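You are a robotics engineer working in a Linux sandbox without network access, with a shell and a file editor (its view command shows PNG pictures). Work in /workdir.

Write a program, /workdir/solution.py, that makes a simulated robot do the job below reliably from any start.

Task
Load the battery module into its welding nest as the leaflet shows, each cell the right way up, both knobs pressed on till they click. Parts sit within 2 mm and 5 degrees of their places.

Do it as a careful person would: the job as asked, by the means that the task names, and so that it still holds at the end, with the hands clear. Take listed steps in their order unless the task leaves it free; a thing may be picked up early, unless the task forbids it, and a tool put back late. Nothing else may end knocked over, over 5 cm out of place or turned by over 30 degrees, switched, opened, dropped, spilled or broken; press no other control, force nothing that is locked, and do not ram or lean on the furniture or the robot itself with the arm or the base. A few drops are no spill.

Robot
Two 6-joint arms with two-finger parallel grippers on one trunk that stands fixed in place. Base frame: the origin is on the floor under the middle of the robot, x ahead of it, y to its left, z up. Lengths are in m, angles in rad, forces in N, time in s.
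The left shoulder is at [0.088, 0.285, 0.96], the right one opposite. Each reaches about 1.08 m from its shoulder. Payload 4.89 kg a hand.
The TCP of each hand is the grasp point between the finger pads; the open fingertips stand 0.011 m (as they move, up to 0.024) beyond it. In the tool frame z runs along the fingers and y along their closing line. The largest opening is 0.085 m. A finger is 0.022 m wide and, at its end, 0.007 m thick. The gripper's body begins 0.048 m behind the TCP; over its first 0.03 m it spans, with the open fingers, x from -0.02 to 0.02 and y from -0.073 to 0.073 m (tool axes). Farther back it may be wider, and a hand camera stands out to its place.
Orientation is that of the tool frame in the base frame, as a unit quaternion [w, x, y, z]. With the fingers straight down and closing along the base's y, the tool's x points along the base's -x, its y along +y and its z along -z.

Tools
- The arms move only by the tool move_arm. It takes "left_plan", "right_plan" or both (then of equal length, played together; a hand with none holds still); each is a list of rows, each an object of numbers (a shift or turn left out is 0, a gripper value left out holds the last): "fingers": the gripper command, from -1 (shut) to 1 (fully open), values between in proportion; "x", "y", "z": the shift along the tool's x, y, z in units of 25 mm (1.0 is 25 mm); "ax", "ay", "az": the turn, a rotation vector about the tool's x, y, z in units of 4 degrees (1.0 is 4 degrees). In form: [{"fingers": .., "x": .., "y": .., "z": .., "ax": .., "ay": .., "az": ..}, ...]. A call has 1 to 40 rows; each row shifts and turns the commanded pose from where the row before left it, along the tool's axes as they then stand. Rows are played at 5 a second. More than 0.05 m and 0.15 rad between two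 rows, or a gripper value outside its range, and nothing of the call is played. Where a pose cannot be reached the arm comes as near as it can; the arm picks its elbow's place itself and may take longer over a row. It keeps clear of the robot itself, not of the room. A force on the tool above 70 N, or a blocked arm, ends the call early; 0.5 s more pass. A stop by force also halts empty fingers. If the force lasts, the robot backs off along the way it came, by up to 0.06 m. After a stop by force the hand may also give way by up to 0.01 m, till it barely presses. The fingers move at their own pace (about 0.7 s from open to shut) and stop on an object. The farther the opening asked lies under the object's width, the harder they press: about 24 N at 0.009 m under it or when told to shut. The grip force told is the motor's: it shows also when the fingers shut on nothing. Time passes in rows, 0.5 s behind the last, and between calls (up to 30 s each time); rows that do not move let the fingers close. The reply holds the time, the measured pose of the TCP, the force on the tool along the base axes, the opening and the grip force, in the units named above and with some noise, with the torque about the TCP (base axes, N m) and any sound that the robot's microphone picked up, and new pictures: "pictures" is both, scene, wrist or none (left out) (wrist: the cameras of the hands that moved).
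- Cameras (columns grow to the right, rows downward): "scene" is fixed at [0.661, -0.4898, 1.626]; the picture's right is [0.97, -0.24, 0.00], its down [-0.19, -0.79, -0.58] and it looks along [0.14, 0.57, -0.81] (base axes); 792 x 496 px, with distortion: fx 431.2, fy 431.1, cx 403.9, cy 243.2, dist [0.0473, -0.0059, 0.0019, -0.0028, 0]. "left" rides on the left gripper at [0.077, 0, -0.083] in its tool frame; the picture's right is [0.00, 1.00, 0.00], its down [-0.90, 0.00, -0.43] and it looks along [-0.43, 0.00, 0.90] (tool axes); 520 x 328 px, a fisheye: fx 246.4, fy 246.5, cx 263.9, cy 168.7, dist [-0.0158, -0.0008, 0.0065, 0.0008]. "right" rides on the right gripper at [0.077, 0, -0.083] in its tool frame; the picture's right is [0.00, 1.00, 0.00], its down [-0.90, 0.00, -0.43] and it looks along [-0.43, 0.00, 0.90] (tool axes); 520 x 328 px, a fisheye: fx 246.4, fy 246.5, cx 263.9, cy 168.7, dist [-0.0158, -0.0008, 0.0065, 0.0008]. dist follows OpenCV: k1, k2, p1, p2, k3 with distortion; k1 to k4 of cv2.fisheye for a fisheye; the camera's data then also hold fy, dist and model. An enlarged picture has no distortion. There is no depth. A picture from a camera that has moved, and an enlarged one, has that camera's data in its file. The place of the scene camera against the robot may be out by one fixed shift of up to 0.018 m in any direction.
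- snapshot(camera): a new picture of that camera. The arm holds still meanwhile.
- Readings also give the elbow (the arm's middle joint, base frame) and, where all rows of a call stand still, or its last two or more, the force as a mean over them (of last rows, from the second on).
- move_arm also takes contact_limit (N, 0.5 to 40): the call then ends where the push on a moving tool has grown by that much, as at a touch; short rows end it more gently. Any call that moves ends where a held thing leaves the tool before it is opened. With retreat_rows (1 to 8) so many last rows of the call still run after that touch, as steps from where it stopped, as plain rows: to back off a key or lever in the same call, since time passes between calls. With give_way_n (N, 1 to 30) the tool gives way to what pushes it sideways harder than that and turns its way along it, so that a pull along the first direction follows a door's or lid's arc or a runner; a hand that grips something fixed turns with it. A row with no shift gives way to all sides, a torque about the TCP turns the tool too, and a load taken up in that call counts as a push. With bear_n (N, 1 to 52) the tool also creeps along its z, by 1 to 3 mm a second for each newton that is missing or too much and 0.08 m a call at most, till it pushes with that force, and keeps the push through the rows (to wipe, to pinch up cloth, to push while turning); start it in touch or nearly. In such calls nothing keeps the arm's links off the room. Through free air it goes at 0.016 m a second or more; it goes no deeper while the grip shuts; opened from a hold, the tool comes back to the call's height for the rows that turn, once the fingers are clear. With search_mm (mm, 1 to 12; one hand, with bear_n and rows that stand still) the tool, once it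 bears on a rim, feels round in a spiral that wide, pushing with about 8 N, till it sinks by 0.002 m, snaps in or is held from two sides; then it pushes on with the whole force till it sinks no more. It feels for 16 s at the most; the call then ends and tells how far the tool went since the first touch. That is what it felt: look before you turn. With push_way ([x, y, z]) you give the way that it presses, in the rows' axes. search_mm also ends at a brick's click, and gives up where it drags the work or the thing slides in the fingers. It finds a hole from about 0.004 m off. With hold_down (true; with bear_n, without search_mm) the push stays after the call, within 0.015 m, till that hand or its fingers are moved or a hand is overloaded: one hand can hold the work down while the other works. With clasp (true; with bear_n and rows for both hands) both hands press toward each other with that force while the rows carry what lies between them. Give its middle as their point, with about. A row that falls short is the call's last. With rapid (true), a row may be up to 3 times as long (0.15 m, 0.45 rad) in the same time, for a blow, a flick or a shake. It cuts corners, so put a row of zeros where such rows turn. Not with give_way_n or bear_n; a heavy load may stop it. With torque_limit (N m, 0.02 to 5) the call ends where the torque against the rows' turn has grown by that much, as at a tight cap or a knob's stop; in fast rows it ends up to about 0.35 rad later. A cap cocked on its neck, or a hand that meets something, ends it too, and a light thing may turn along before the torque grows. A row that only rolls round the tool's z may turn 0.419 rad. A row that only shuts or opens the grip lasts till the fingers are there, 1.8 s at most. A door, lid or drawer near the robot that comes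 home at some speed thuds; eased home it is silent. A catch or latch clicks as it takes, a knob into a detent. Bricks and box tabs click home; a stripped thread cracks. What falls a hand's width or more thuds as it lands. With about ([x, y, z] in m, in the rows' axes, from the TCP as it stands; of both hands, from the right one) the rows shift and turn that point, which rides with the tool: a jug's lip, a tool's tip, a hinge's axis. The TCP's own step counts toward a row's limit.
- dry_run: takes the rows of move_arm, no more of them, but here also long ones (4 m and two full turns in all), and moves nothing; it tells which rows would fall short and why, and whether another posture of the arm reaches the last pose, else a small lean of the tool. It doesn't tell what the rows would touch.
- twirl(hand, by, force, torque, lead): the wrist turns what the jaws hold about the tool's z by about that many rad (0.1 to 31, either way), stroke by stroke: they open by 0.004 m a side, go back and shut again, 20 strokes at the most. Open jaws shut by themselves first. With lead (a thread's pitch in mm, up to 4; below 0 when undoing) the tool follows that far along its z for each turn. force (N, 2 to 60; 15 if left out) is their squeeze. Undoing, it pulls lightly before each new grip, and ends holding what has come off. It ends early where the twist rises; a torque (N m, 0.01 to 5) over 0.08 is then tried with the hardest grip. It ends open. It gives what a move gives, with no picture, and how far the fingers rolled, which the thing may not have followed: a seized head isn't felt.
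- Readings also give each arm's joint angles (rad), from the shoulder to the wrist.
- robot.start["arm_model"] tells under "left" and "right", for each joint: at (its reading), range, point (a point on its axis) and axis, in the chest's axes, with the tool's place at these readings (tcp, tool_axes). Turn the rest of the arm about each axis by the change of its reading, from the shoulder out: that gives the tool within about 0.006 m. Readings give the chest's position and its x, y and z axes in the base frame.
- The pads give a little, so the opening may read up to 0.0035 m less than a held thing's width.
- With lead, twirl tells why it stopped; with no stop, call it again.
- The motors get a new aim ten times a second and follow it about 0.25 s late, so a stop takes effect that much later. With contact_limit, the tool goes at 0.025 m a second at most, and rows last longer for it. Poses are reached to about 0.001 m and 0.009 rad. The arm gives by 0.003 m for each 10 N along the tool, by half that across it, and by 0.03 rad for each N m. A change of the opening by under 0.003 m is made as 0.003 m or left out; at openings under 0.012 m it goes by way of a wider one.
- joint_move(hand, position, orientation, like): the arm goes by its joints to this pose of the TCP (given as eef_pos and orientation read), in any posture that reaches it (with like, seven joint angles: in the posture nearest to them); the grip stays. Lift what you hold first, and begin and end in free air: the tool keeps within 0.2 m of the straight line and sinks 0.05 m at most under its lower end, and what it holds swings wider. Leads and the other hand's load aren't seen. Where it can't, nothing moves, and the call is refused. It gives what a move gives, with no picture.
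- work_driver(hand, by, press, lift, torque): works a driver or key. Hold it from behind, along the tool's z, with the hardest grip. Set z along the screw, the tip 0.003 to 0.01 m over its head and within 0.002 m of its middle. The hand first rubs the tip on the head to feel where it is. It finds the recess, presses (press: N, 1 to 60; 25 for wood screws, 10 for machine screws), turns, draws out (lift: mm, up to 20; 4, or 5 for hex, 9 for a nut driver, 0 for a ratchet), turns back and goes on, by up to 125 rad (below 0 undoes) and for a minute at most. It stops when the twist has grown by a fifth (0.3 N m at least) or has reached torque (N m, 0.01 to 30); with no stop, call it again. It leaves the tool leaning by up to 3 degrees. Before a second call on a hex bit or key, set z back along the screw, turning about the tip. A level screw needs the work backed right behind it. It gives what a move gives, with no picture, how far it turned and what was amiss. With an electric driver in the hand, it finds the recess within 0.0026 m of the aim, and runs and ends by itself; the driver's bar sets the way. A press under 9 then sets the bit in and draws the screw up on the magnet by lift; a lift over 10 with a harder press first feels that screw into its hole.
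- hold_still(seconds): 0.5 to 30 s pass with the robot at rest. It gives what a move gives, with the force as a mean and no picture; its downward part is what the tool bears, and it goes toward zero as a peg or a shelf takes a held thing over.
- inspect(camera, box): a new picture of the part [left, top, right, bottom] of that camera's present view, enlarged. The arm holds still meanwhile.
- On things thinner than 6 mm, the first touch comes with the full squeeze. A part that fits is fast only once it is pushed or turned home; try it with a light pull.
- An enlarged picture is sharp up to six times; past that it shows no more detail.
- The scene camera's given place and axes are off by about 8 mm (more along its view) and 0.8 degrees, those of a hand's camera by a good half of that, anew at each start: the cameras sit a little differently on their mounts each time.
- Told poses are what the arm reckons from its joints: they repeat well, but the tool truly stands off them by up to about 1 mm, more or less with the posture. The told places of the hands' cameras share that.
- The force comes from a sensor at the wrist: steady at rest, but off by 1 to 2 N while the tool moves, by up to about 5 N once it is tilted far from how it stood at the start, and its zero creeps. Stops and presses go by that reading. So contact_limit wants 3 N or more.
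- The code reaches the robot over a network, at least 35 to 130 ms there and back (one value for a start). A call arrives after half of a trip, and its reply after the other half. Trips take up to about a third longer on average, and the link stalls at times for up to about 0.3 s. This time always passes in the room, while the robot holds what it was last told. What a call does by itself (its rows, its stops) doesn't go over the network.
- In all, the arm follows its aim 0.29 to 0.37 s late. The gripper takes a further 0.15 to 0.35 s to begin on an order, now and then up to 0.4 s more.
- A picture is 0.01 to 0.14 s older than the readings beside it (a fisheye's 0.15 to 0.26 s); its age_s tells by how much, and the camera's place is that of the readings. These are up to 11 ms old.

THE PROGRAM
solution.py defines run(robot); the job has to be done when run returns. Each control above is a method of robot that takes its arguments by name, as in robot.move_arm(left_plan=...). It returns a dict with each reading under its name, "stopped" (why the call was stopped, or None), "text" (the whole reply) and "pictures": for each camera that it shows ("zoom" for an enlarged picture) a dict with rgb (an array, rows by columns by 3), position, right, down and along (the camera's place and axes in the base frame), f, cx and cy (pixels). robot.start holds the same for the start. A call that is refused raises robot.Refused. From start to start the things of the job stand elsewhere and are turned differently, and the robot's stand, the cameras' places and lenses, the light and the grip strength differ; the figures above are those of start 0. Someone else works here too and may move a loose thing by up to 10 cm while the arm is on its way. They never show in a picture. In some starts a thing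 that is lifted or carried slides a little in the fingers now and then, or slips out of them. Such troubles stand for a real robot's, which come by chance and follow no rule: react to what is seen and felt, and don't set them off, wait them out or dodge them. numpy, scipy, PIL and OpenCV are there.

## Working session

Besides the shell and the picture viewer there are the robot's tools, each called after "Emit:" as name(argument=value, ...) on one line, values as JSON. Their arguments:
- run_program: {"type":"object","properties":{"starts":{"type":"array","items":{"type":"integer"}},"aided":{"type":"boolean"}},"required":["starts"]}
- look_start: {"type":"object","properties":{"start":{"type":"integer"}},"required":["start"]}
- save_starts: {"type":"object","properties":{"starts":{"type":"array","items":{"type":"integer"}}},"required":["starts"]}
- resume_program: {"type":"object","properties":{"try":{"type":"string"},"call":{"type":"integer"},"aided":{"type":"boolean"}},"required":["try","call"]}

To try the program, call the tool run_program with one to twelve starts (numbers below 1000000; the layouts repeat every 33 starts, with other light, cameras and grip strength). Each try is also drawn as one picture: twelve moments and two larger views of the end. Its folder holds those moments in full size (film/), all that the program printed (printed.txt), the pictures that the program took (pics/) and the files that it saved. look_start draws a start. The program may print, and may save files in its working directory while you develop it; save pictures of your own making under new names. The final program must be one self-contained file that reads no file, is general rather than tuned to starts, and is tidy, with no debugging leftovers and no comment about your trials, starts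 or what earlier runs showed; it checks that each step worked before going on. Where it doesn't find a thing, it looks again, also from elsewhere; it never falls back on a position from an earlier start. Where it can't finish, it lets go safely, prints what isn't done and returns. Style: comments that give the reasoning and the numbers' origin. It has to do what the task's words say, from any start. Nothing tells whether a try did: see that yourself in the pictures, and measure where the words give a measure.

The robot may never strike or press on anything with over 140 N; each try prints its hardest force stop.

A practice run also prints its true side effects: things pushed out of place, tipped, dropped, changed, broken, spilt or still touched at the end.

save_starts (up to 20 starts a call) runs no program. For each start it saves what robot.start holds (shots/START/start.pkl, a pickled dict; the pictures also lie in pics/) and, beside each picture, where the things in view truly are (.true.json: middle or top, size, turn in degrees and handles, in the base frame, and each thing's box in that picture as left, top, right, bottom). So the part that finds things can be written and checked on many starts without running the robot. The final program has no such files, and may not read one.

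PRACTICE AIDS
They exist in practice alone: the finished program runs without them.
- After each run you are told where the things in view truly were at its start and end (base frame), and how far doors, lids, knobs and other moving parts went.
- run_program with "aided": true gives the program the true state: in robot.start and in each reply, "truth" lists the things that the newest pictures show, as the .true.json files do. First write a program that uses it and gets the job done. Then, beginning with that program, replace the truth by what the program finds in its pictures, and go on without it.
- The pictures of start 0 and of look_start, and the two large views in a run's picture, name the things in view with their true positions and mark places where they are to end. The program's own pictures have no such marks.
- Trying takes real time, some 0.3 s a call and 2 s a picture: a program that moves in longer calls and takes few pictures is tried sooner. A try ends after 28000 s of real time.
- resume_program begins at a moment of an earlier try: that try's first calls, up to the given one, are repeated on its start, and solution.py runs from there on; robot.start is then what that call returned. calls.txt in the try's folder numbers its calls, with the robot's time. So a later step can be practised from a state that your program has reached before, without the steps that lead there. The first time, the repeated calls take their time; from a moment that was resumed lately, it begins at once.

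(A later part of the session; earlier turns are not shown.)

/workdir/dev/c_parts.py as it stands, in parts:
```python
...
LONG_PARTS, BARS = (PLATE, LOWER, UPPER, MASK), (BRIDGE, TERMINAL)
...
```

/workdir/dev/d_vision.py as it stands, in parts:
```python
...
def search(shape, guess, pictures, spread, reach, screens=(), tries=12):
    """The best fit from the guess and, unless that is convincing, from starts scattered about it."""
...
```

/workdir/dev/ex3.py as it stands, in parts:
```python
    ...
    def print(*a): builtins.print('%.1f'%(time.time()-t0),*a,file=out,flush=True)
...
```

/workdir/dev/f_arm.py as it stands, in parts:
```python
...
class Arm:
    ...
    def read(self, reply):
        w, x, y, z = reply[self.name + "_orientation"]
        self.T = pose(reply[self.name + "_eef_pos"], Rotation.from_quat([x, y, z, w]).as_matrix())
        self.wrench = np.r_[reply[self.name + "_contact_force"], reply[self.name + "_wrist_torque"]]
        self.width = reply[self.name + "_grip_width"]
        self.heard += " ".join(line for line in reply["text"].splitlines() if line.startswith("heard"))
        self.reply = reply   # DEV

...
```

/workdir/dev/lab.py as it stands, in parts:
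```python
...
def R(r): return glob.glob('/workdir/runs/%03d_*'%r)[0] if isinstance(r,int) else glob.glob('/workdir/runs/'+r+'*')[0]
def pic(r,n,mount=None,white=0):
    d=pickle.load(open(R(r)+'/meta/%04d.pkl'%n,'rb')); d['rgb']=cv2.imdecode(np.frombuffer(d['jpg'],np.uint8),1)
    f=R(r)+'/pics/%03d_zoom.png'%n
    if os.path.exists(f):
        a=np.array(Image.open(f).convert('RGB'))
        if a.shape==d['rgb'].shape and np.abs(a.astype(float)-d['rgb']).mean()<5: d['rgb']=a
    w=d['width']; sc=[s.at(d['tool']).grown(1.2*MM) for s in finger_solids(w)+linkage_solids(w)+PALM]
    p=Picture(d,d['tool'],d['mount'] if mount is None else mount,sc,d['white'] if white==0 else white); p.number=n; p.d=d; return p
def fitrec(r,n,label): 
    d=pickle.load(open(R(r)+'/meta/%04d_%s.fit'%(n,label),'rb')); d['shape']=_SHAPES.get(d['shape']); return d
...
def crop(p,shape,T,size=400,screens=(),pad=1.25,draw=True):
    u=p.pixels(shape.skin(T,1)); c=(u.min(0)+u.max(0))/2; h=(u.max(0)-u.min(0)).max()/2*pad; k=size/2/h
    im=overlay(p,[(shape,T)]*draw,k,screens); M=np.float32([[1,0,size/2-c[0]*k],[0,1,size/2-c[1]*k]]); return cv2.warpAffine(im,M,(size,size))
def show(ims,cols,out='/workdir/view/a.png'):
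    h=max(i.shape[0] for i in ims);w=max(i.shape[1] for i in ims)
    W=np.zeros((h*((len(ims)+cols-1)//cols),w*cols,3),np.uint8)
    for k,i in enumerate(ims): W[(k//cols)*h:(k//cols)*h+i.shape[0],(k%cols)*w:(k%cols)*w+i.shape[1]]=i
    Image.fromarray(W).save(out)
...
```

```bash
cd /workdir; for r in 018_start20 018_start3; do echo == $r; tail -1 runs/$r/log.txt | cut -c1-40; grep -B7 MISHAP runs/$r/log.txt | cut -c1-220 | head -26; done; cat > dev/sumlog.py <<'EOF'
# short digest of a run's log
import sys,glob,re
for a in sys.argv[1:]:
  for d in sorted(glob.glob('/workdir/runs/'+a+'*')):
    print('==',d); L=open(d+'/log.txt').read().splitlines(); cur=None; out=[]
    for l in L:
        m=re.match(r'\s*(\d+) c(\d+) t(\d+) (.*)',l)
        if not m: continue
        t=m.group(4)
        if t.startswith('=== checkpoint'): out.append('\nc%s t%s %s:'%(m.group(2),m.group(3),t[15:].replace(' of the','').replace(' row','').replace(' bus bar','')[:16]))
        elif t.startswith('height'): out.append(' h'+t.split()[1])
        elif t.startswith('bar height'): out.append(' b%s/%s'%(t.split()[2],re.findall(r'[-\d.]+',t.split('[')[1])[2]))
        elif t.startswith('knob height'): out.append(' k'+t.split()[2]+('snap' if 'snap' in t else ''))
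        elif t.startswith('set down'): out.append(' SETDOWN')
        elif t.startswith('fit side'): out.append(' side')
        elif t.startswith('fit load'): out.append(' L'+re.search(r'score (\S+)',t).group(1)[1:])
        elif t.startswith('fit sight'): out.append(' S'+re.search(r'score (\S+)',t).group(1)[1:])
        elif t.startswith('fit seated'): out.append(' seat%s(z%s)'%(re.search(r'score (\S+)',t).group(1)[1:],re.search(r'moved \[\S+ \S+ (\S+)',t).group(1)))
        elif t.startswith(('MISHAP','IMPASSE')): out.append(' **'+t+' c'+m.group(2)+'**')
    print(''.join(out))
EOF
python3 dev/sumlog.py 018_start20
```

```text
== 018_start20
 845 c483 t972    l 2r  (520.3 450.3 108
 529 c258 t562    r 22r  (911.4 66.3 910.5) err [0.0 -1.6 -0.7 | 0.26 0.11 -0.38] F [0.4, -2.1, 1.0] M [0.21, 0.05, 0.05] w 32.9 0.0  
 530 c259 t562 fit sight battery cell score 0.94 merit 0.94 n 68 moved [0.6 -0.4 0.1 | 0.02 -0.00 -0.00] err [0.4 0.4 0.7 | 0.29 0.30 4.00] (918.3 73.3 740.1) yaw -0.0 tilt 0.1 pics [259]
 532 c260 t567    r 23r {'contact_limit': 4} (913.5 65.2 822.4) err [0.1 -0.1 -0.5 | -0.01 0.12 -0.03] F [0.2, -2.1, 0.8] M [0.19, 0.02, 0.06] w 32.9 0.0  
 533 c261 t568    r 1r  (913.5 65.2 822.5) err [0.1 0.0 -0.1 | 0.00 0.00 0.00] F [0.0, -2.1, 0.9] M [0.19, -0.02, 0.04] w 20.7 28.5  
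 534 c262 t571    r 9r  (913.2 65.5 909.7) err [-0.1 -0.4 0.1 | -0.01 0.12 -0.03] F [-0.1, -1.4, 0.1] M [0.14, -0.03, 0.0] w 20.7 28.6  
 535 c262 t571 put cell 5 of the front row right G(-9 0 82) pitch 30 heading -60 open 33 gap 14.0 cost 0.00+2.14
 537 c263 t574    r 34r  (911.5 -26.6 912.4) err [-176.5 -209.9 -46.5 | 47.24 32.14 -167.41] F [-0.6, -1.2, 1.2] M [0.11, -0.04, 0.02] w 0.0 23.3 heard: thud / stopped in row 9 (right hand): the held thing left the tool;
 537 c263 t574 MISHAP the battery cell slipped out of the fingers
--
 665 c340 t719 fetch bridge bus bar (674.9 -21.2 740.0) yaw 119.3 tilt 0.0 right G(-0 0 28) pitch 0 heading -151 open 18 gap 0.0 cost 0.00+0.15
 666 c341 t722    r 9r  (674.1 -20.9 857.4) err [0.6 0.7 -1.1 | -0.18 -0.17 0.09] F [1.0, 0.4, -0.8] M [-0.03, 0.15, 0.01] w 17.7 0.0  
 666 c342 t722 fit sight bridge bus bar score 1.00 merit 1.00 n 88 moved [-1.0 -1.4 0.2 | 0.02 0.01 -0.04] err [0.1 0.2 0.5 | 0.28 0.28 0.28] (676.6 -21.4 740.2) yaw 119.2 tilt 0.0 pics [342]
 669 c343 t727    r 23r {'contact_limit': 4} (676.7 -21.3 768.6) err [-0.1 0.1 -0.1 | 0.17 0.26 0.05] F [0.5, 0.9, -0.4] M [-0.11, 0.06, 0.01] w 17.7 0.0  
 669 c344 t728    r 1r  (676.7 -21.3 768.6) err [0.0 0.0 0.0 | 0.00 0.00 0.00] F [0.3, 0.8, -0.3] M [-0.11, 0.04, 0.01] w 0.0 23.4  
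 670 c345 t730    r 1r  (676.7 -21.3 768.6) err [0.0 0.0 0.0 | 0.00 0.00 0.00] F [0.2, 0.7, -0.5] M [-0.08, 0.04, 0.01] w 17.9 0.1  
 671 c346 t732    r 7r  (677.0 -22.0 856.1) err [-0.0 -0.7 0.2 | -0.19 -0.19 0.05] F [0.4, 0.7, -1.0] M [-0.09, 0.06, -0.01] w 17.9 0.1  
 671 c346 t732 MISHAP the fingers didn't close on the bridge bus bar
--
 738 c400 t824 fetch bridge bus bar (833.4 -253.0 836.1) yaw -90.1 tilt 0.4 right G(-0 0 28) pitch -0 heading 180 open 18 gap 0.0 cost 0.00+0.18
 740 c401 t827    r 8r  (833.7 -253.7 907.1) err [-0.6 -0.6 -0.6 | 0.57 -0.26 -0.21] F [0.2, 0.2, -0.2] M [0.0, 0.03, -0.01] w 18.4 0.1  
 741 c402 t827 fit sight bridge bus bar score 1.00 merit 0.92 n 67 moved [0.2 -0.5 0.9 | -0.56 -0.58 -0.06] err [0.1 0.3 0.7 | 1.04 1.23 0.47] (832.8 -253.2 837.1) yaw -90.2 tilt 0.5 pics [402]
 742 c403 t830    r 12r {'contact_limit': 4} (832.9 -252.4 865.7) err [-0.0 0.6 -0.4 | -0.58 0.21 0.30] F [0.3, 0.7, 0.1] M [-0.08, 0.04, 0.0] w 18.4 0.1  
 743 c404 t832    r 1r  (832.8 -252.4 865.7) err [0.1 -0.0 0.0 | 0.00 0.00 0.00] F [0.4, 0.6, 0.5] M [-0.07, 0.05, 0.0] w 0.0 23.2  
 744 c405 t833    r 1r  (832.9 -252.4 865.7) err [-0.1 0.0 -0.0 | 0.00 0.00 0.00] F [0.3, 0.5, 0.1] M [-0.05, 0.05, 0.01] w 17.9 0.1  
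 745 c406 t835    r 4r  (831.7 -252.5 906.4) err [1.2 0.1 0.1 | 0.11 -0.02 -0.16] F [0.5, 0.2, -0.7] M [0.0, 0.06, -0.01] w 17.9 0.0  
 745 c406 t835 MISHAP the fingers didn't close on the bridge bus bar
== 018_start3
1130 c652 t1261    l 2r  (520.0 449.9 10
 700 c338 t734    l 19r  (521.8 452.1 1077.4) err [-1.8 2.1 2.6 | 0.34 -0.34 0.34] F [0.0, -0.7, 0.7] M [0.13, 0.01, 0.01] w 14.4 0.0  
 702 c339 t738    r 17r  (835.4 -52.0 905.4) err [-0.4 -1.0 1.7 | 0.31 0.50 -0.16] F [0.2, 0.5, 0.0] M [-0.07, 0.0, 0.03] w 17.8 0.0  
 703 c340 t738 fit sight bridge bus bar score 1.00 merit 0.94 n 72 moved [0.7 -2.9 3.0 | -1.10 -0.54 1.00] err [0.1 0.3 0.7 | 1.33 1.36 0.41] (832.7 -50.9 836.1) yaw -89.6 tilt 0.2 pics [340]
 704 c341 t741    r 11r {'contact_limit': 4} (832.5 -50.6 864.5) err [0.1 0.3 -0.1 | -0.12 -0.26 0.50] F [0.3, 0.7, 0.3] M [-0.12, 0.01, 0.03] w 17.8 0.1  
 705 c342 t742    r 1r  (832.5 -50.6 864.5) err [0.0 0.0 0.0 | 0.00 0.00 0.00] F [0.4, 0.8, 0.1] M [-0.11, 0.03, 0.03] w 0.0 33.8  
 706 c343 t744    r 1r  (832.5 -50.6 864.5) err [0.0 0.0 0.0 | 0.00 0.00 0.00] F [0.5, 0.5, 0.1] M [-0.08, 0.03, 0.02] w 18.1 0.1  
 707 c344 t746    r 4r  (832.7 -50.7 906.2) err [-0.1 0.3 0.2 | -0.24 -0.14 -0.07] F [0.4, 0.6, -0.8] M [-0.09, 0.03, 0.0] w 18.1 0.1  
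 707 c344 t746 MISHAP the fingers didn't close on the bridge bus bar
--
 886 c441 t915 fetch bridge bus bar (833.3 -101.4 835.2) yaw -89.4 tilt 1.0 right G(-0 0 28) pitch -0 heading -179 open 18 gap 0.0 cost 0.00+0.24
 887 c442 t918    r 8r  (832.4 -100.6 907.1) err [0.7 -0.4 -0.2 | 0.11 0.14 0.13] F [0.4, 0.8, 0.5] M [-0.11, 0.01, 0.01] w 17.8 0.1  
 888 c443 t918 fit sight bridge bus bar score 1.00 merit 0.92 n 67 moved [1.2 -1.0 0.5 | -0.72 0.68 -0.33] err [0.1 0.4 0.7 | 1.17 1.31 0.48] (832.4 -102.6 835.7) yaw -89.7 tilt 0.3 pics [443]
 890 c444 t922    r 14r {'contact_limit': 4} (832.4 -102.2 864.3) err [0.1 0.3 -0.3 | -0.13 -0.12 -0.09] F [0.1, 0.2, 1.0] M [-0.03, -0.01, 0.04] w 17.8 0.0  
 891 c445 t923    r 1r  (832.4 -102.2 864.4) err [0.0 -0.0 -0.1 | 0.00 0.00 0.00] F [0.2, 0.0, 0.7] M [-0.01, 0.0, 0.04] w 0.0 33.5  
 892 c446 t925    r 1r  (832.4 -102.2 864.4) err [0.0 0.0 0.0 | 0.00 0.00 0.00] F [0.3, 0.0, 1.0] M [0.0, 0.02, 0.04] w 18.1 0.0  
 893 c447 t926    r 4r  (832.8 -103.2 905.8) err [-0.3 -0.9 0.7 | -0.02 0.23 0.37] F [0.3, 0.4, 0.2] M [-0.06, 0.01, 0.02] w 18.1 0.1  
 893 c447 t926 MISHAP the fingers didn't close on the bridge bus bar
--
 920 c470 t963 fetch bridge bus bar (833.3 -101.6 835.2) yaw -89.6 tilt 1.0 right G(-0 0 28) pitch -1 heading -180 open 18 gap 0.0 cost 0.00+0.23
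 921 c471 t966    r 8r  (832.9 -100.5 907.3) err [0.2 0.1 -0.5 | -0.48 0.16 -0.14] F [0.4, 0.9, 0.2] M [-0.13, 0.03, 0.04] w 18.5 0.0  
 922 c472 t966 fit sight bridge bus bar score 0.96 merit 0.89 n 68 moved [0.8 -1.1 0.9 | -0.47 0.34 -0.18] err [0.1 0.4 0.7 | 1.50 1.20 0.43] (832.2 -102.4 836.1) yaw -89.7 tilt 0.5 pics [472]
 923 c473 t970    r 13r {'contact_limit': 4} (831.6 -102.0 864.4) err [0.6 0.1 0.0 | 0.55 0.04 0.25] F [0.3, 0.4, 0.3] M [-0.06, 0.03, 0.04] w 18.5 0.1  
 925 c474 t971    r 1r  (831.6 -102.0 864.4) err [0.0 0.0 0.0 | 0.00 0.00 0.00] F [0.3, 0.1, -0.1] M [-0.02, 0.02, 0.03] w 0.0 30.4  
 927 c475 t972    r 1r  (831.6 -102.0 864.4) err [0.0 0.0 0.0 | 0.00 0.00 0.00] F [0.7, 0.4, -0.4] M [-0.06, 0.07, 0.04] w 18.1 0.1  
 927 c476 t974    r 4r  (832.1 -102.4 906.1) err [0.1 -0.6 0.4 | -0.03 0.27 0.25] F [0.7, 0.7, 0.0] M [-0.1, 0.09, 0.0] w 18.1 0.0  
 927 c476 t974 MISHAP the fingers didn't close on the bridge bus bar
== /workdir/runs/018_start20

c37 t66 insulating plate: S.00 L.00 L.00 h2.5 seat.90(z-0.8)
c62 t117 lower cell frame: S.75 L.63 L.66 h-0.2 seat.92(z-0.5)
c86 t166 cell 1 back: S.96 L.72 L.00 h-0.0 seat.91(z0.5)
c101 t196 cell 2 back: S.92 L.85 L.85 h0.7 seat.80(z0.6)
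c125 t254 cell 3 back: S.95 L.91 L.89 h0.2 seat.94(z0.0)
c140 t286 cell 4 back: S.97 L.87 L.80 h0.8 seat.79(z-0.1)
c164 t346 cell 5 back: S.94 L.00 L.00 h0.1 seat.89(z0.9)
c179 t377 cell 1 front: S.95 L.00 L.00 h13.9 seat.94(z0.4)
c194 t408 cell 2 front: S.95 L.80 L.92 h14.1 seat.82(z1.0)
c218 t466 cell 3 front: S.98 L.99 L.94 h14.4 seat.95(z0.5)
c233 t496 cell 4 front: S.96 L.89 L.95 h14.6 seat.79(z0.8)
c257 t556 cell 5 front: S.94 **MISHAP the battery cell slipped out of the fingers c263**
c280 t598 cell 5 front: S.98 L.00 L.96 h14.0 seat.93(z0.3)
c296 t639 upper cell frame: S.92 L.86 L.84 h-0.6 seat.84(z-0.6)
c324 t686 terminal: S.00 L.00 L.00 b1.4/-0.1 b1.4/-0.1 seat.62(z4.0) seat.90(z0.0)
c340 t719 left bridge: S.00 **MISHAP the fingers didn't close on the bridge bus bar c346**
c363 t756 left bridge: S.00 L.89 L.80 b1.5/0.2 b1.5/0.2 seat.00(z6.4) seat.92(z4.8) seat.00(z-0.5)
c382 t793 middle bridge: S.00 L.89 L.71 b1.1/0. b1.1/0. seat.00(z6.6) seat.91(z5.2) seat.68(z6.7)
c400 t824 middle bridge: S.00 **MISHAP the fingers didn't close on the bridge bus bar c406** seat.00(z2.8)
c424 t858 welding mask: S.93 L.94 L.94 L.99 h-0.6 seat.98(z-0.8)
c446 t902 left knob: S.87 L.00 h6.6 L.00 h1.7 k1.7 k0.4snap seat.87(z0.8)
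c467 t941 right knob: S.92 L.94 h1.2 k0.0snap seat.00(z0.7)
```

```bash
cd /workdir && grep "found" runs/018_start20/log.txt | grep "bridge\|c2[78].*cell" | cut -c1-140; grep "c28[0-6] " runs/018_start20/log.txt | grep -v found| cut -c1-200; python3 dev/sumlog.py 018_start3 | tail -22; cat > /tmp/v1.py <<'EOF'
exec(open('/workdir/dev/lab.py').read())
ims=[]
for r in ('018_start20',):
  for f in sorted(glob.glob(R(r)+'/meta/*_seated.fit')):
    n=int(os.path.basename(f)[:4]); f=fitrec(r,n,'seated')
    if f['shape'] in BARS: ims.append(crop(pic(r,n),f['shape'],f['T'],400,pad=1.4))
show(ims[:9],3)
EOF
OPENBLAS_NUM_THREADS=1 python3 /tmp/v1.py
```

```text
  40 c28 t38 found upper cell frame (826.2 -510.6 750.6) yaw -89.9 tilt 1.8 score 0.94 merit 0.94 sure 0.28
  42 c28 t38 found lower cell frame (937.6 -446.8 748.4) yaw -105.3 tilt 4.9 score 0.77 merit 0.76 sure inf
  43 c28 t38 found cell tray (855.8 35.2 740.0) yaw -89.9 tilt 0.0 score 0.97 merit 0.82
  46 c28 t38 found battery cell (798.6 216.8 739.9) yaw 0.0 tilt 0.4 score 0.77 merit 0.76 sure inf
  46 c28 t38 found battery cell (882.7 -16.6 739.9) yaw 0.0 tilt 0.1 score 0.89 merit 0.74 sure inf
  46 c28 t38 found battery cell (893.6 -112.6 740.0) yaw 0.0 tilt 0.4 score 0.72 merit 0.72 sure inf
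  46 c28 t38 found battery cell (918.6 74.3 740.0) yaw -0.0 tilt 0.1 score 0.75 merit 0.72 sure inf
  46 c28 t38 found battery cell (828.3 -17.3 740.0) yaw 0.0 tilt 0.1 score 0.86 merit 0.72 sure inf
  46 c28 t38 found battery cell (801.6 -113.7 740.0) yaw 0.0 tilt 0.3 score 0.71 merit 0.71 sure inf
  46 c28 t38 found battery cell (826.7 35.0 739.9) yaw 0.0 tilt 0.1 score 0.84 merit 0.70 sure inf
  46 c28 t38 found battery cell (882.7 35.5 740.0) yaw -0.0 tilt 0.2 score 0.84 merit 0.70 sure inf
  46 c28 t38 found battery cell (874.7 189.3 739.9) yaw -0.0 tilt 0.2 score 0.66 merit 0.66 sure inf
  46 c28 t38 found battery cell (826.7 87.0 740.0) yaw 0.0 tilt 0.1 score 0.79 merit 0.66 sure inf
  46 c28 t38 found bridge bus bar (648.4 -164.9 739.9) yaw 173.0 tilt 0.0 score 0.97 merit 0.97 sure 0.20
  46 c28 t38 found bridge bus bar (675.2 -22.2 740.0) yaw 119.4 tilt 0.0 score 0.95 merit 0.95 sure 0.15
 557 c280 t598 found upper cell frame (826.3 -510.3 750.1) yaw -90.1 tilt 1.5 score 0.94 merit 0.94 sure 0.26
 559 c280 t598 found battery cell (945.1 -13.2 740.0) yaw -0.0 tilt 0.3 score 0.86 merit 0.86 sure inf
 560 c280 t598 found bridge bus bar (648.0 -164.2 739.9) yaw 172.9 tilt 0.0 score 0.97 merit 0.97 sure 0.20
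 560 c280 t598 found bridge bus bar (674.9 -21.2 740.0) yaw 119.3 tilt 0.0 score 0.95 merit 0.95 sure 0.17
 690 c363 t756 found bridge bus bar (648.5 -163.9 739.9) yaw 173.0 tilt 0.0 score 0.97 merit 0.97 sure 0.18
 690 c363 t756 found bridge bus bar (749.6 -39.0 740.0) yaw 116.5 tilt 0.0 score 0.92 merit 0.92 sure 0.17
 561 c280 t598 === checkpoint cell 5 of the front row
 563 c280 t598 fetch battery cell (945.1 -13.2 740.0) yaw -0.0 tilt 0.3 right G(6 0 82) pitch -20 heading -150 open 33 gap 0.0 cost 0.64+1.56
 567 c281 t608    l 12r  (521.2 450.3 1080.2) err [-1.2 0.3 -0.2 | 0.00 0.23 -0.00] F [0.4, -0.5, 0.3] M [0.08, 0.07, -0.01] w 85.1 0.0  
 569 c282 t612    r 18r  (938.6 -15.2 912.0) err [-0.5 1.1 -1.5 | -0.33 -0.06 -0.19] F [-0.2, -1.4, 0.7] M [0.16, -0.01, 0.03] w 32.9 0.0  
 570 c283 t612 fit sight battery cell score 0.98 merit 0.98 n 118 moved [0.0 -0.6 0.2 | 0.11 0.15 -0.00] err [0.3 0.2 0.6 | 0.18 0.21 4.00] (945.1 -13.8 740.2) yaw -0.0 tilt 0.2 pics [283]
 573 c284 t618    r 24r {'contact_limit': 4} (940.2 -17.2 822.8) err [-0.6 -0.5 -0.1 | 0.06 -0.22 0.30] F [0.0, -0.8, 0.6] M [0.08, 0.01, 0.03] w 32.9 0.0  
 574 c285 t619    r 1r  (940.2 -17.1 822.9) err [-0.1 0.1 -0.1 | 0.00 0.00 0.00] F [0.1, -0.4, 1.0] M [0.07, 0.02, 0.02] w 21.2 28.9  
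 575 c286 t622    r 9r  (939.6 -16.3 910.1) err [-0.3 0.6 0.4 | 0.10 0.20 -0.27] F [0.0, -1.6, -0.4] M [0.19, 0.0, 0.04] w 21.2 28.6  
 575 c286 t622 put cell 5 of the front row right G(6 0 83) pitch -20 heading 120 open 33 gap 14.0 cost 0.00+1.78
c165 t353 cell 5 back: S.98 L.66 L.78 h0.3 seat.95(z0.7)
c180 t387 cell 1 front: S.95 L.98 L.00 h0.7 seat.95(z0.9)
c196 t424 cell 2 front: S.95 L.92 L.98 h13.8 seat.82(z0.3)
c219 t481 cell 3 front: S.98 L.87 L.81 h13.7 seat.93(z1.3)
c235 t516 cell 4 front: S.96 L.89 L.94 h13.7 seat.81(z0.5)
c258 t571 cell 5 front: S.98 L.00 L.94 h14.7 seat.94(z0.8)
c274 t605 upper cell frame: side
c277 t614 upper cell frame: S.91 L.90 L.90 h-1.1 seat.76(z-2.4)
c300 t656 terminal: S.00 L.56 L.65 b3.8/5.5 b1.8/5.6 L.64 b1.4/-0.1 b1.4/-0.1 seat.33(z0.3) seat.92(z2.3)
c322 t698 left bridge: S.00 L.83 L.91 b1.5/-0.7 b1.5/-0.7 seat.60(z4.7)
c337 t728 left bridge: S.00 **MISHAP the fingers didn't close on the bridge bus bar c344** seat.00(z1.4)
c362 t770 middle bridge: S.98 L.42 L.42 b2.9/4.3 b2.5/5.6 L.52 b2.6/3.1 b2.5/4.9 L.49 b2.1/0.9 b2.1/4. L.52 b3.4/5.1 b3.1/7.5 L.47 b3.1/3.2 b2.7/5.9 L.67 b6.0/9.7 b2.6/1.8 seat.62(z4.2) seat.50(z7.8) seat.94(z4.9)
c412 t865 middle bridge: S.60 SETDOWN L.51 S.00
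c423 t887 middle bridge: S.00 L.77 L.63 b1.4/0. b1.4/0. seat.96(z6.9) seat.75(z9.6) seat.99(z6.7)
c441 t915 middle bridge: S.00 **MISHAP the fingers didn't close on the bridge bus bar c447** seat.00(z0.0) seat.75(z8.8) seat.99(z6.7)
c470 t963 middle bridge: S.96 **MISHAP the fingers didn't close on the bridge bus bar c476** seat.00(z0.0) seat.76(z9.9) seat.99(z7.1)
c499 t1010 middle bridge: S.99 **MISHAP the fingers didn't close on the bridge bus bar c505** seat.00(z0.0) seat.76(z8.9) seat.99(z7.1)
c528 t1057 middle bridge: S.97 **MISHAP the fingers didn't close on the bridge bus bar c534** seat.00(z0.0) seat.75(z9.3) seat.00(z5.7)
c557 t1105 middle bridge: S.00 **MISHAP the fingers didn't close on the bridge bus bar c563** seat.00(z0.0) seat.75(z10.4) seat.98(z7.2)
c586 t1152 middle bridge: S.00 **MISHAP the fingers didn't close on the bridge bus bar c592** seat.00(z0.0) seat.94(z5.6) seat.81(z3.6)
c615 t1199 middle bridge: S.90 **MISHAP the fingers didn't close on the bridge bus bar c621** seat.00(z0.0) seat.00(z5.5) seat.00(z4.2)
c644 t1246 middle bridge: S.93 **MISHAP the fingers didn't close on the bridge bus bar c650** **IMPASSE too many tries c650**
```

View /workdir/view/a.png

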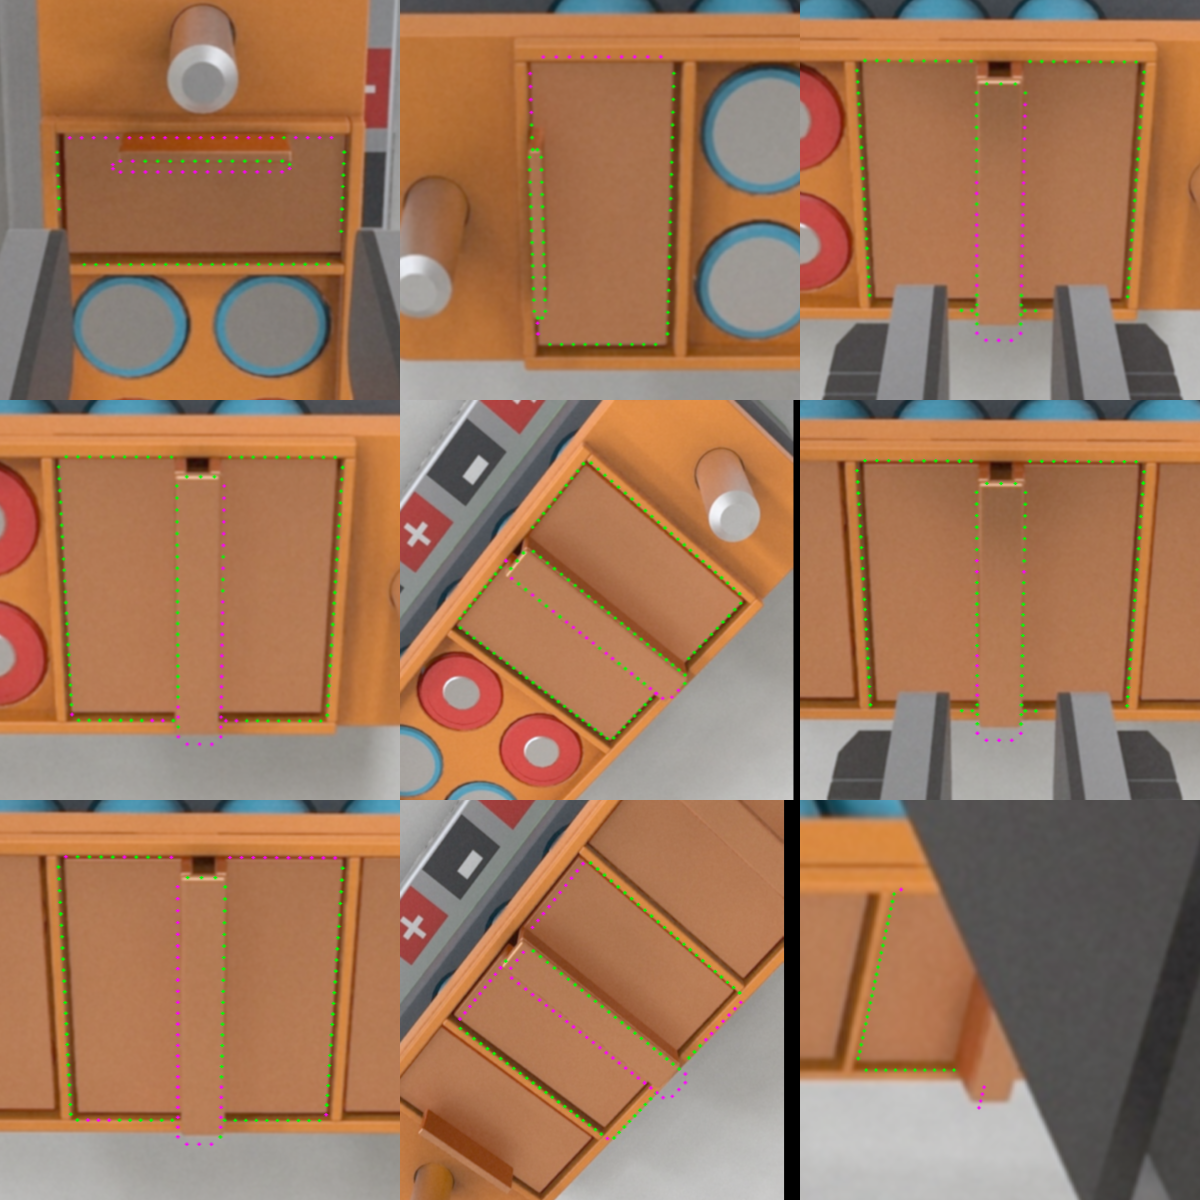

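```bash
cd /workdir && awk '/c362 t770 === /{f=1} /c412 t865 ===/{f=0} f' runs/018_start3/log.txt | grep -v "lower\|contact_limit': 20\|'contact_limit': 4}.*w 4" | cut -c6-215 | head -42; cat > /tmp/v1.py <<'EOF'
exec(open('/workdir/dev/lab.py').read())
ims=[]
for r in ('018_start3',):
  for f in sorted(glob.glob(R(r)+'/meta/*.fit')):
    n=int(os.path.basename(f)[:4]); l=f[:-4].split('_')[-1]; f=fitrec(r,n,l)
    if f['shape'] in BARS and 362<n<385: ims.append(crop(pic(r,n),f['shape'],f['T'],400,pad=1.4))
show(ims[:6],3)
EOF
OPENBLAS_NUM_THREADS=1 python3 /tmp/v1.py
```

```text
c362 t770 === checkpoint middle bridge bus bar
c362 t770 fetch bridge bus bar (921.7 -105.1 740.0) yaw -0.7 tilt 0.0 right G(-3 0 28) pitch 10 heading -1 open 56 gap 0.0 cost 2.16+2.16
c363 t778    l 12r  (519.5 450.2 1081.0) err [0.5 0.2 -1.0 | -0.11 0.11 0.11] F [0.0, -0.4, 0.9] M [0.11, -0.01, 0.01] w 85.1 0.1  
c364 t784    r 24r  (921.0 -106.8 855.5) err [1.9 1.7 0.6 | -0.30 0.10 0.19] F [-0.1, 0.8, 0.4] M [-0.12, -0.02, 0.0] w 56.2 0.0  
c365 t784 fit sight bridge bus bar score 0.98 merit 0.97 n 86 moved [0.9 -1.4 -0.2 | -0.01 0.03 -0.16] err [0.2 0.1 0.5 | 0.29 0.27 0.32] (922.6 -106.6 739.7) yaw -0.9 tilt 0.0 pics [365]
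c366 t789    r 22r {'contact_limit': 4} (918.8 -107.7 767.5) err [-1.1 1.2 -0.2 | 0.30 0.01 0.20] F [0.2, 0.7, 0.5] M [-0.09, 0.04, 0.0] w 56.2 0.1  
c367 t791    r 1r  (918.8 -107.7 767.7) err [0.0 -0.0 -0.2 | 0.00 0.00 0.00] F [0.4, 1.0, 0.6] M [-0.13, 0.08, 0.01] w 48.5 40.8  
c368 t794    r 9r  (920.2 -105.4 855.8) err [0.3 -1.1 0.0 | -0.16 0.24 0.16] F [-0.1, 0.9, -1.0] M [-0.13, -0.03, -0.02] w 48.5 41.6  
c368 t794 put middle bridge bus bar right G(-4 0 28) pitch 10 heading -90 open 56 gap 1.5 cost 0.00+0.80
c369 t798    r 18r  (833.4 -99.4 905.7) err [0.4 0.4 0.1 | -0.19 0.05 -0.18] F [0.1, 0.2, 0.0] M [0.0, -0.01, 0.04] w 48.5 41.4  
c370 t798 loose load [-0.6 -0.0 -0.7 | 0.00 -0.00 -0.01] 0.57 firm 0.48
c370 t798 fit load bridge bus bar score 0.42 merit 0.39 n 74 moved [0.2 -0.0 -0.0 | -0.02 0.07 -0.03] err [0.2 0.2 0.2 | 0.47 0.47 0.33] (833.3 -103.3 877.7) yaw -89.5 tilt 0.2 pics [370]
c370 t798 fit stack stack score 0.72 merit 0.31 n 200 moved [-0.2 -0.1 -0.1 | -0.00 -0.00 0.04] err [0.2 0.1 0.4 | 0.05 0.05 0.09] (834.1 -89.7 754.7) yaw -89.7 tilt 0.0 pics [370]
c372 t801 loose load [0.1 0.1 1.4 | -0.03 -2.58 -0.07] 0.48 firm 0.52
c372 t801 fit load bridge bus bar score 0.42 merit 0.39 n 71 moved [0.1 0.1 1.4 | -0.03 -2.58 -0.07] err [0.5 0.4 1.3 | 0.57 2.34 0.42] (834.3 -102.4 843.2) yaw -89.4 tilt 2.6 pics [372]
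c372 t801 fit stack stack score 0.71 merit 0.25 n 121 moved [-0.3 -0.1 -0.4 | 0.01 -0.00 0.23] err [0.2 0.1 0.5 | 0.05 0.05 0.14] (834.2 -89.6 754.4) yaw -89.5 tilt 0.0 pics [372]
c374 t806    r 6r {'contact_limit': 10} (834.7 -99.4 858.0) err [-0.1 -0.1 -1.4 | -0.00 0.16 -0.00] F [-0.1, 0.6, 4.3] M [-0.2, 0.06, 0.03] w 48.5 41.7  
c374 t806 bar height 2.9 [ 0.1  -0.3   4.3  -0.08  0.1   0.  ]
c375 t808    r 5r {'contact_limit': 10} (834.9 -99.4 857.6) err [0.1 -0.2 -1.0 | -0.00 0.16 -0.00] F [-0.2, 0.8, 5.6] M [-0.24, 0.07, 0.02] w 48.5 41.3  
c375 t808 bar height 2.5 [ 0.   -0.1   5.6  -0.12  0.11 -0.01]
c378 t810 loose load [0.4 0.1 0.4 | 0.01 -0.73 -0.01] 0.51 firm 0.52
c378 t810 fit load bridge bus bar score 0.52 merit 0.48 n 71 moved [0.1 0.1 0.0 | 0.01 -0.05 0.01] err [0.2 0.3 0.2 | 0.47 0.46 0.37] (834.6 -102.8 841.1) yaw -89.4 tilt 0.2 pics [378]
c378 t810 fit stack stack score 0.79 merit 0.28 n 118 moved [-0.2 -0.0 -0.6 | 0.00 0.00 0.24] err [0.2 0.2 0.5 | 0.05 0.05 0.17] (834.2 -89.7 754.2) yaw -89.5 tilt 0.0 pics [378]
c380 t815    r 7r {'contact_limit': 10} (833.7 -99.8 857.5) err [-0.3 -0.3 -1.1 | 0.08 0.08 0.01] F [0.3, -0.4, 3.0] M [-0.07, -0.04, 0.02] w 48.5 41.0  
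c380 t815 bar height 2.6 [ 0.4  -1.2   3.1   0.03  0.01 -0.01]
c381 t817    r 5r {'contact_limit': 10} (833.8 -99.8 857.4) err [0.1 -0.1 -0.9 | 0.08 0.08 0.01] F [-0.1, -0.2, 4.8] M [-0.14, -0.07, 0.02] w 48.5 41.5  
c381 t817 bar height 2.5 [ 0.   -1.    4.9  -0.04 -0.02 -0.01]
c384 t820 loose load [0.3 0.1 0.3 | 0.00 -0.79 -0.02] 0.50 firm 0.51
c384 t820 fit load bridge bus bar score 0.49 merit 0.45 n 71 moved [0.0 0.1 0.0 | 0.01 -0.05 0.01] err [0.2 0.3 0.2 | 0.48 0.47 0.37] (834.2 -102.8 841.3) yaw -89.3 tilt 0.3 pics [384]
c384 t820 fit stack stack score 0.65 merit 0.23 n 115 moved [-0.2 0.4 -0.1 | -0.00 -0.00 -0.08] err [0.2 0.2 0.6 | 0.05 0.05 0.14] (834.6 -89.7 754.8) yaw -89.8 tilt 0.0 pics [384]
c386 t825    r 10r {'contact_limit': 10} (834.9 -100.8 857.6) err [0.3 0.1 -0.6 | 0.00 0.00 0.00] F [0.1, 0.5, 0.2] M [-0.08, -0.01, 0.03] w 48.5 41.6  
c386 t825 bar height 2.1 [ 0.    0.1   0.9  -0.02  0.01 -0.01]
c387 t826    r 4r {'contact_limit': 10} (834.9 -100.9 857.6) err [0.2 0.0 -0.6 | -0.09 -0.24 0.08] F [-0.2, 0.3, 3.3] M [-0.16, -0.06, 0.03] w 48.5 41.4  
c387 t826 bar height 2.1 [-0.3  -0.1   4.   -0.1  -0.04 -0.01]
c390 t829 loose load [2.5 0.3 1.9 | -0.00 0.99 0.03] 0.59 firm 0.53
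c390 t829 fit load bridge bus bar score 0.52 merit 0.48 n 71 moved [-0.0 0.0 0.0 | 0.00 -0.04 0.04] err [0.2 0.3 0.2 | 0.47 0.46 0.35] (834.1 -103.9 841.7) yaw -90.0 tilt 0.4 pics [390]
c390 t829 fit stack stack score 0.63 merit 0.23 n 120 moved [-0.2 0.1 -0.1 | -0.01 -0.00 -0.20] err [0.2 0.2 0.6 | 0.05 0.05 0.14] (834.4 -89.6 754.8) yaw -89.9 tilt 0.0 pics [390]
c392 t834    r 6r {'contact_limit': 10} (834.5 -99.1 858.9) err [0.2 -0.1 -1.9 | 0.08 -0.08 0.01] F [-0.7, -0.8, 4.9] M [0.07, -0.01, 0.05] w 48.5 41.2  
c392 t834 bar height 3.4 [-0.8  -1.1   5.1   0.09  0.01  0.01]
c393 t835    r 5r {'contact_limit': 10} (834.4 -99.2 858.6) err [0.3 0.1 -1.6 | 0.16 0.00 0.01] F [0.9, 0.0, 7.3] M [0.07, -0.01, 0.03] w 48.5 42.3  
c393 t835 bar height 3.1 [ 0.8  -0.3   7.5   0.09  0.01 -0.01]
c396 t838 loose load [-0.3 0.1 -0.1 | -0.00 1.23 -0.03] 0.51 firm 0.50
```

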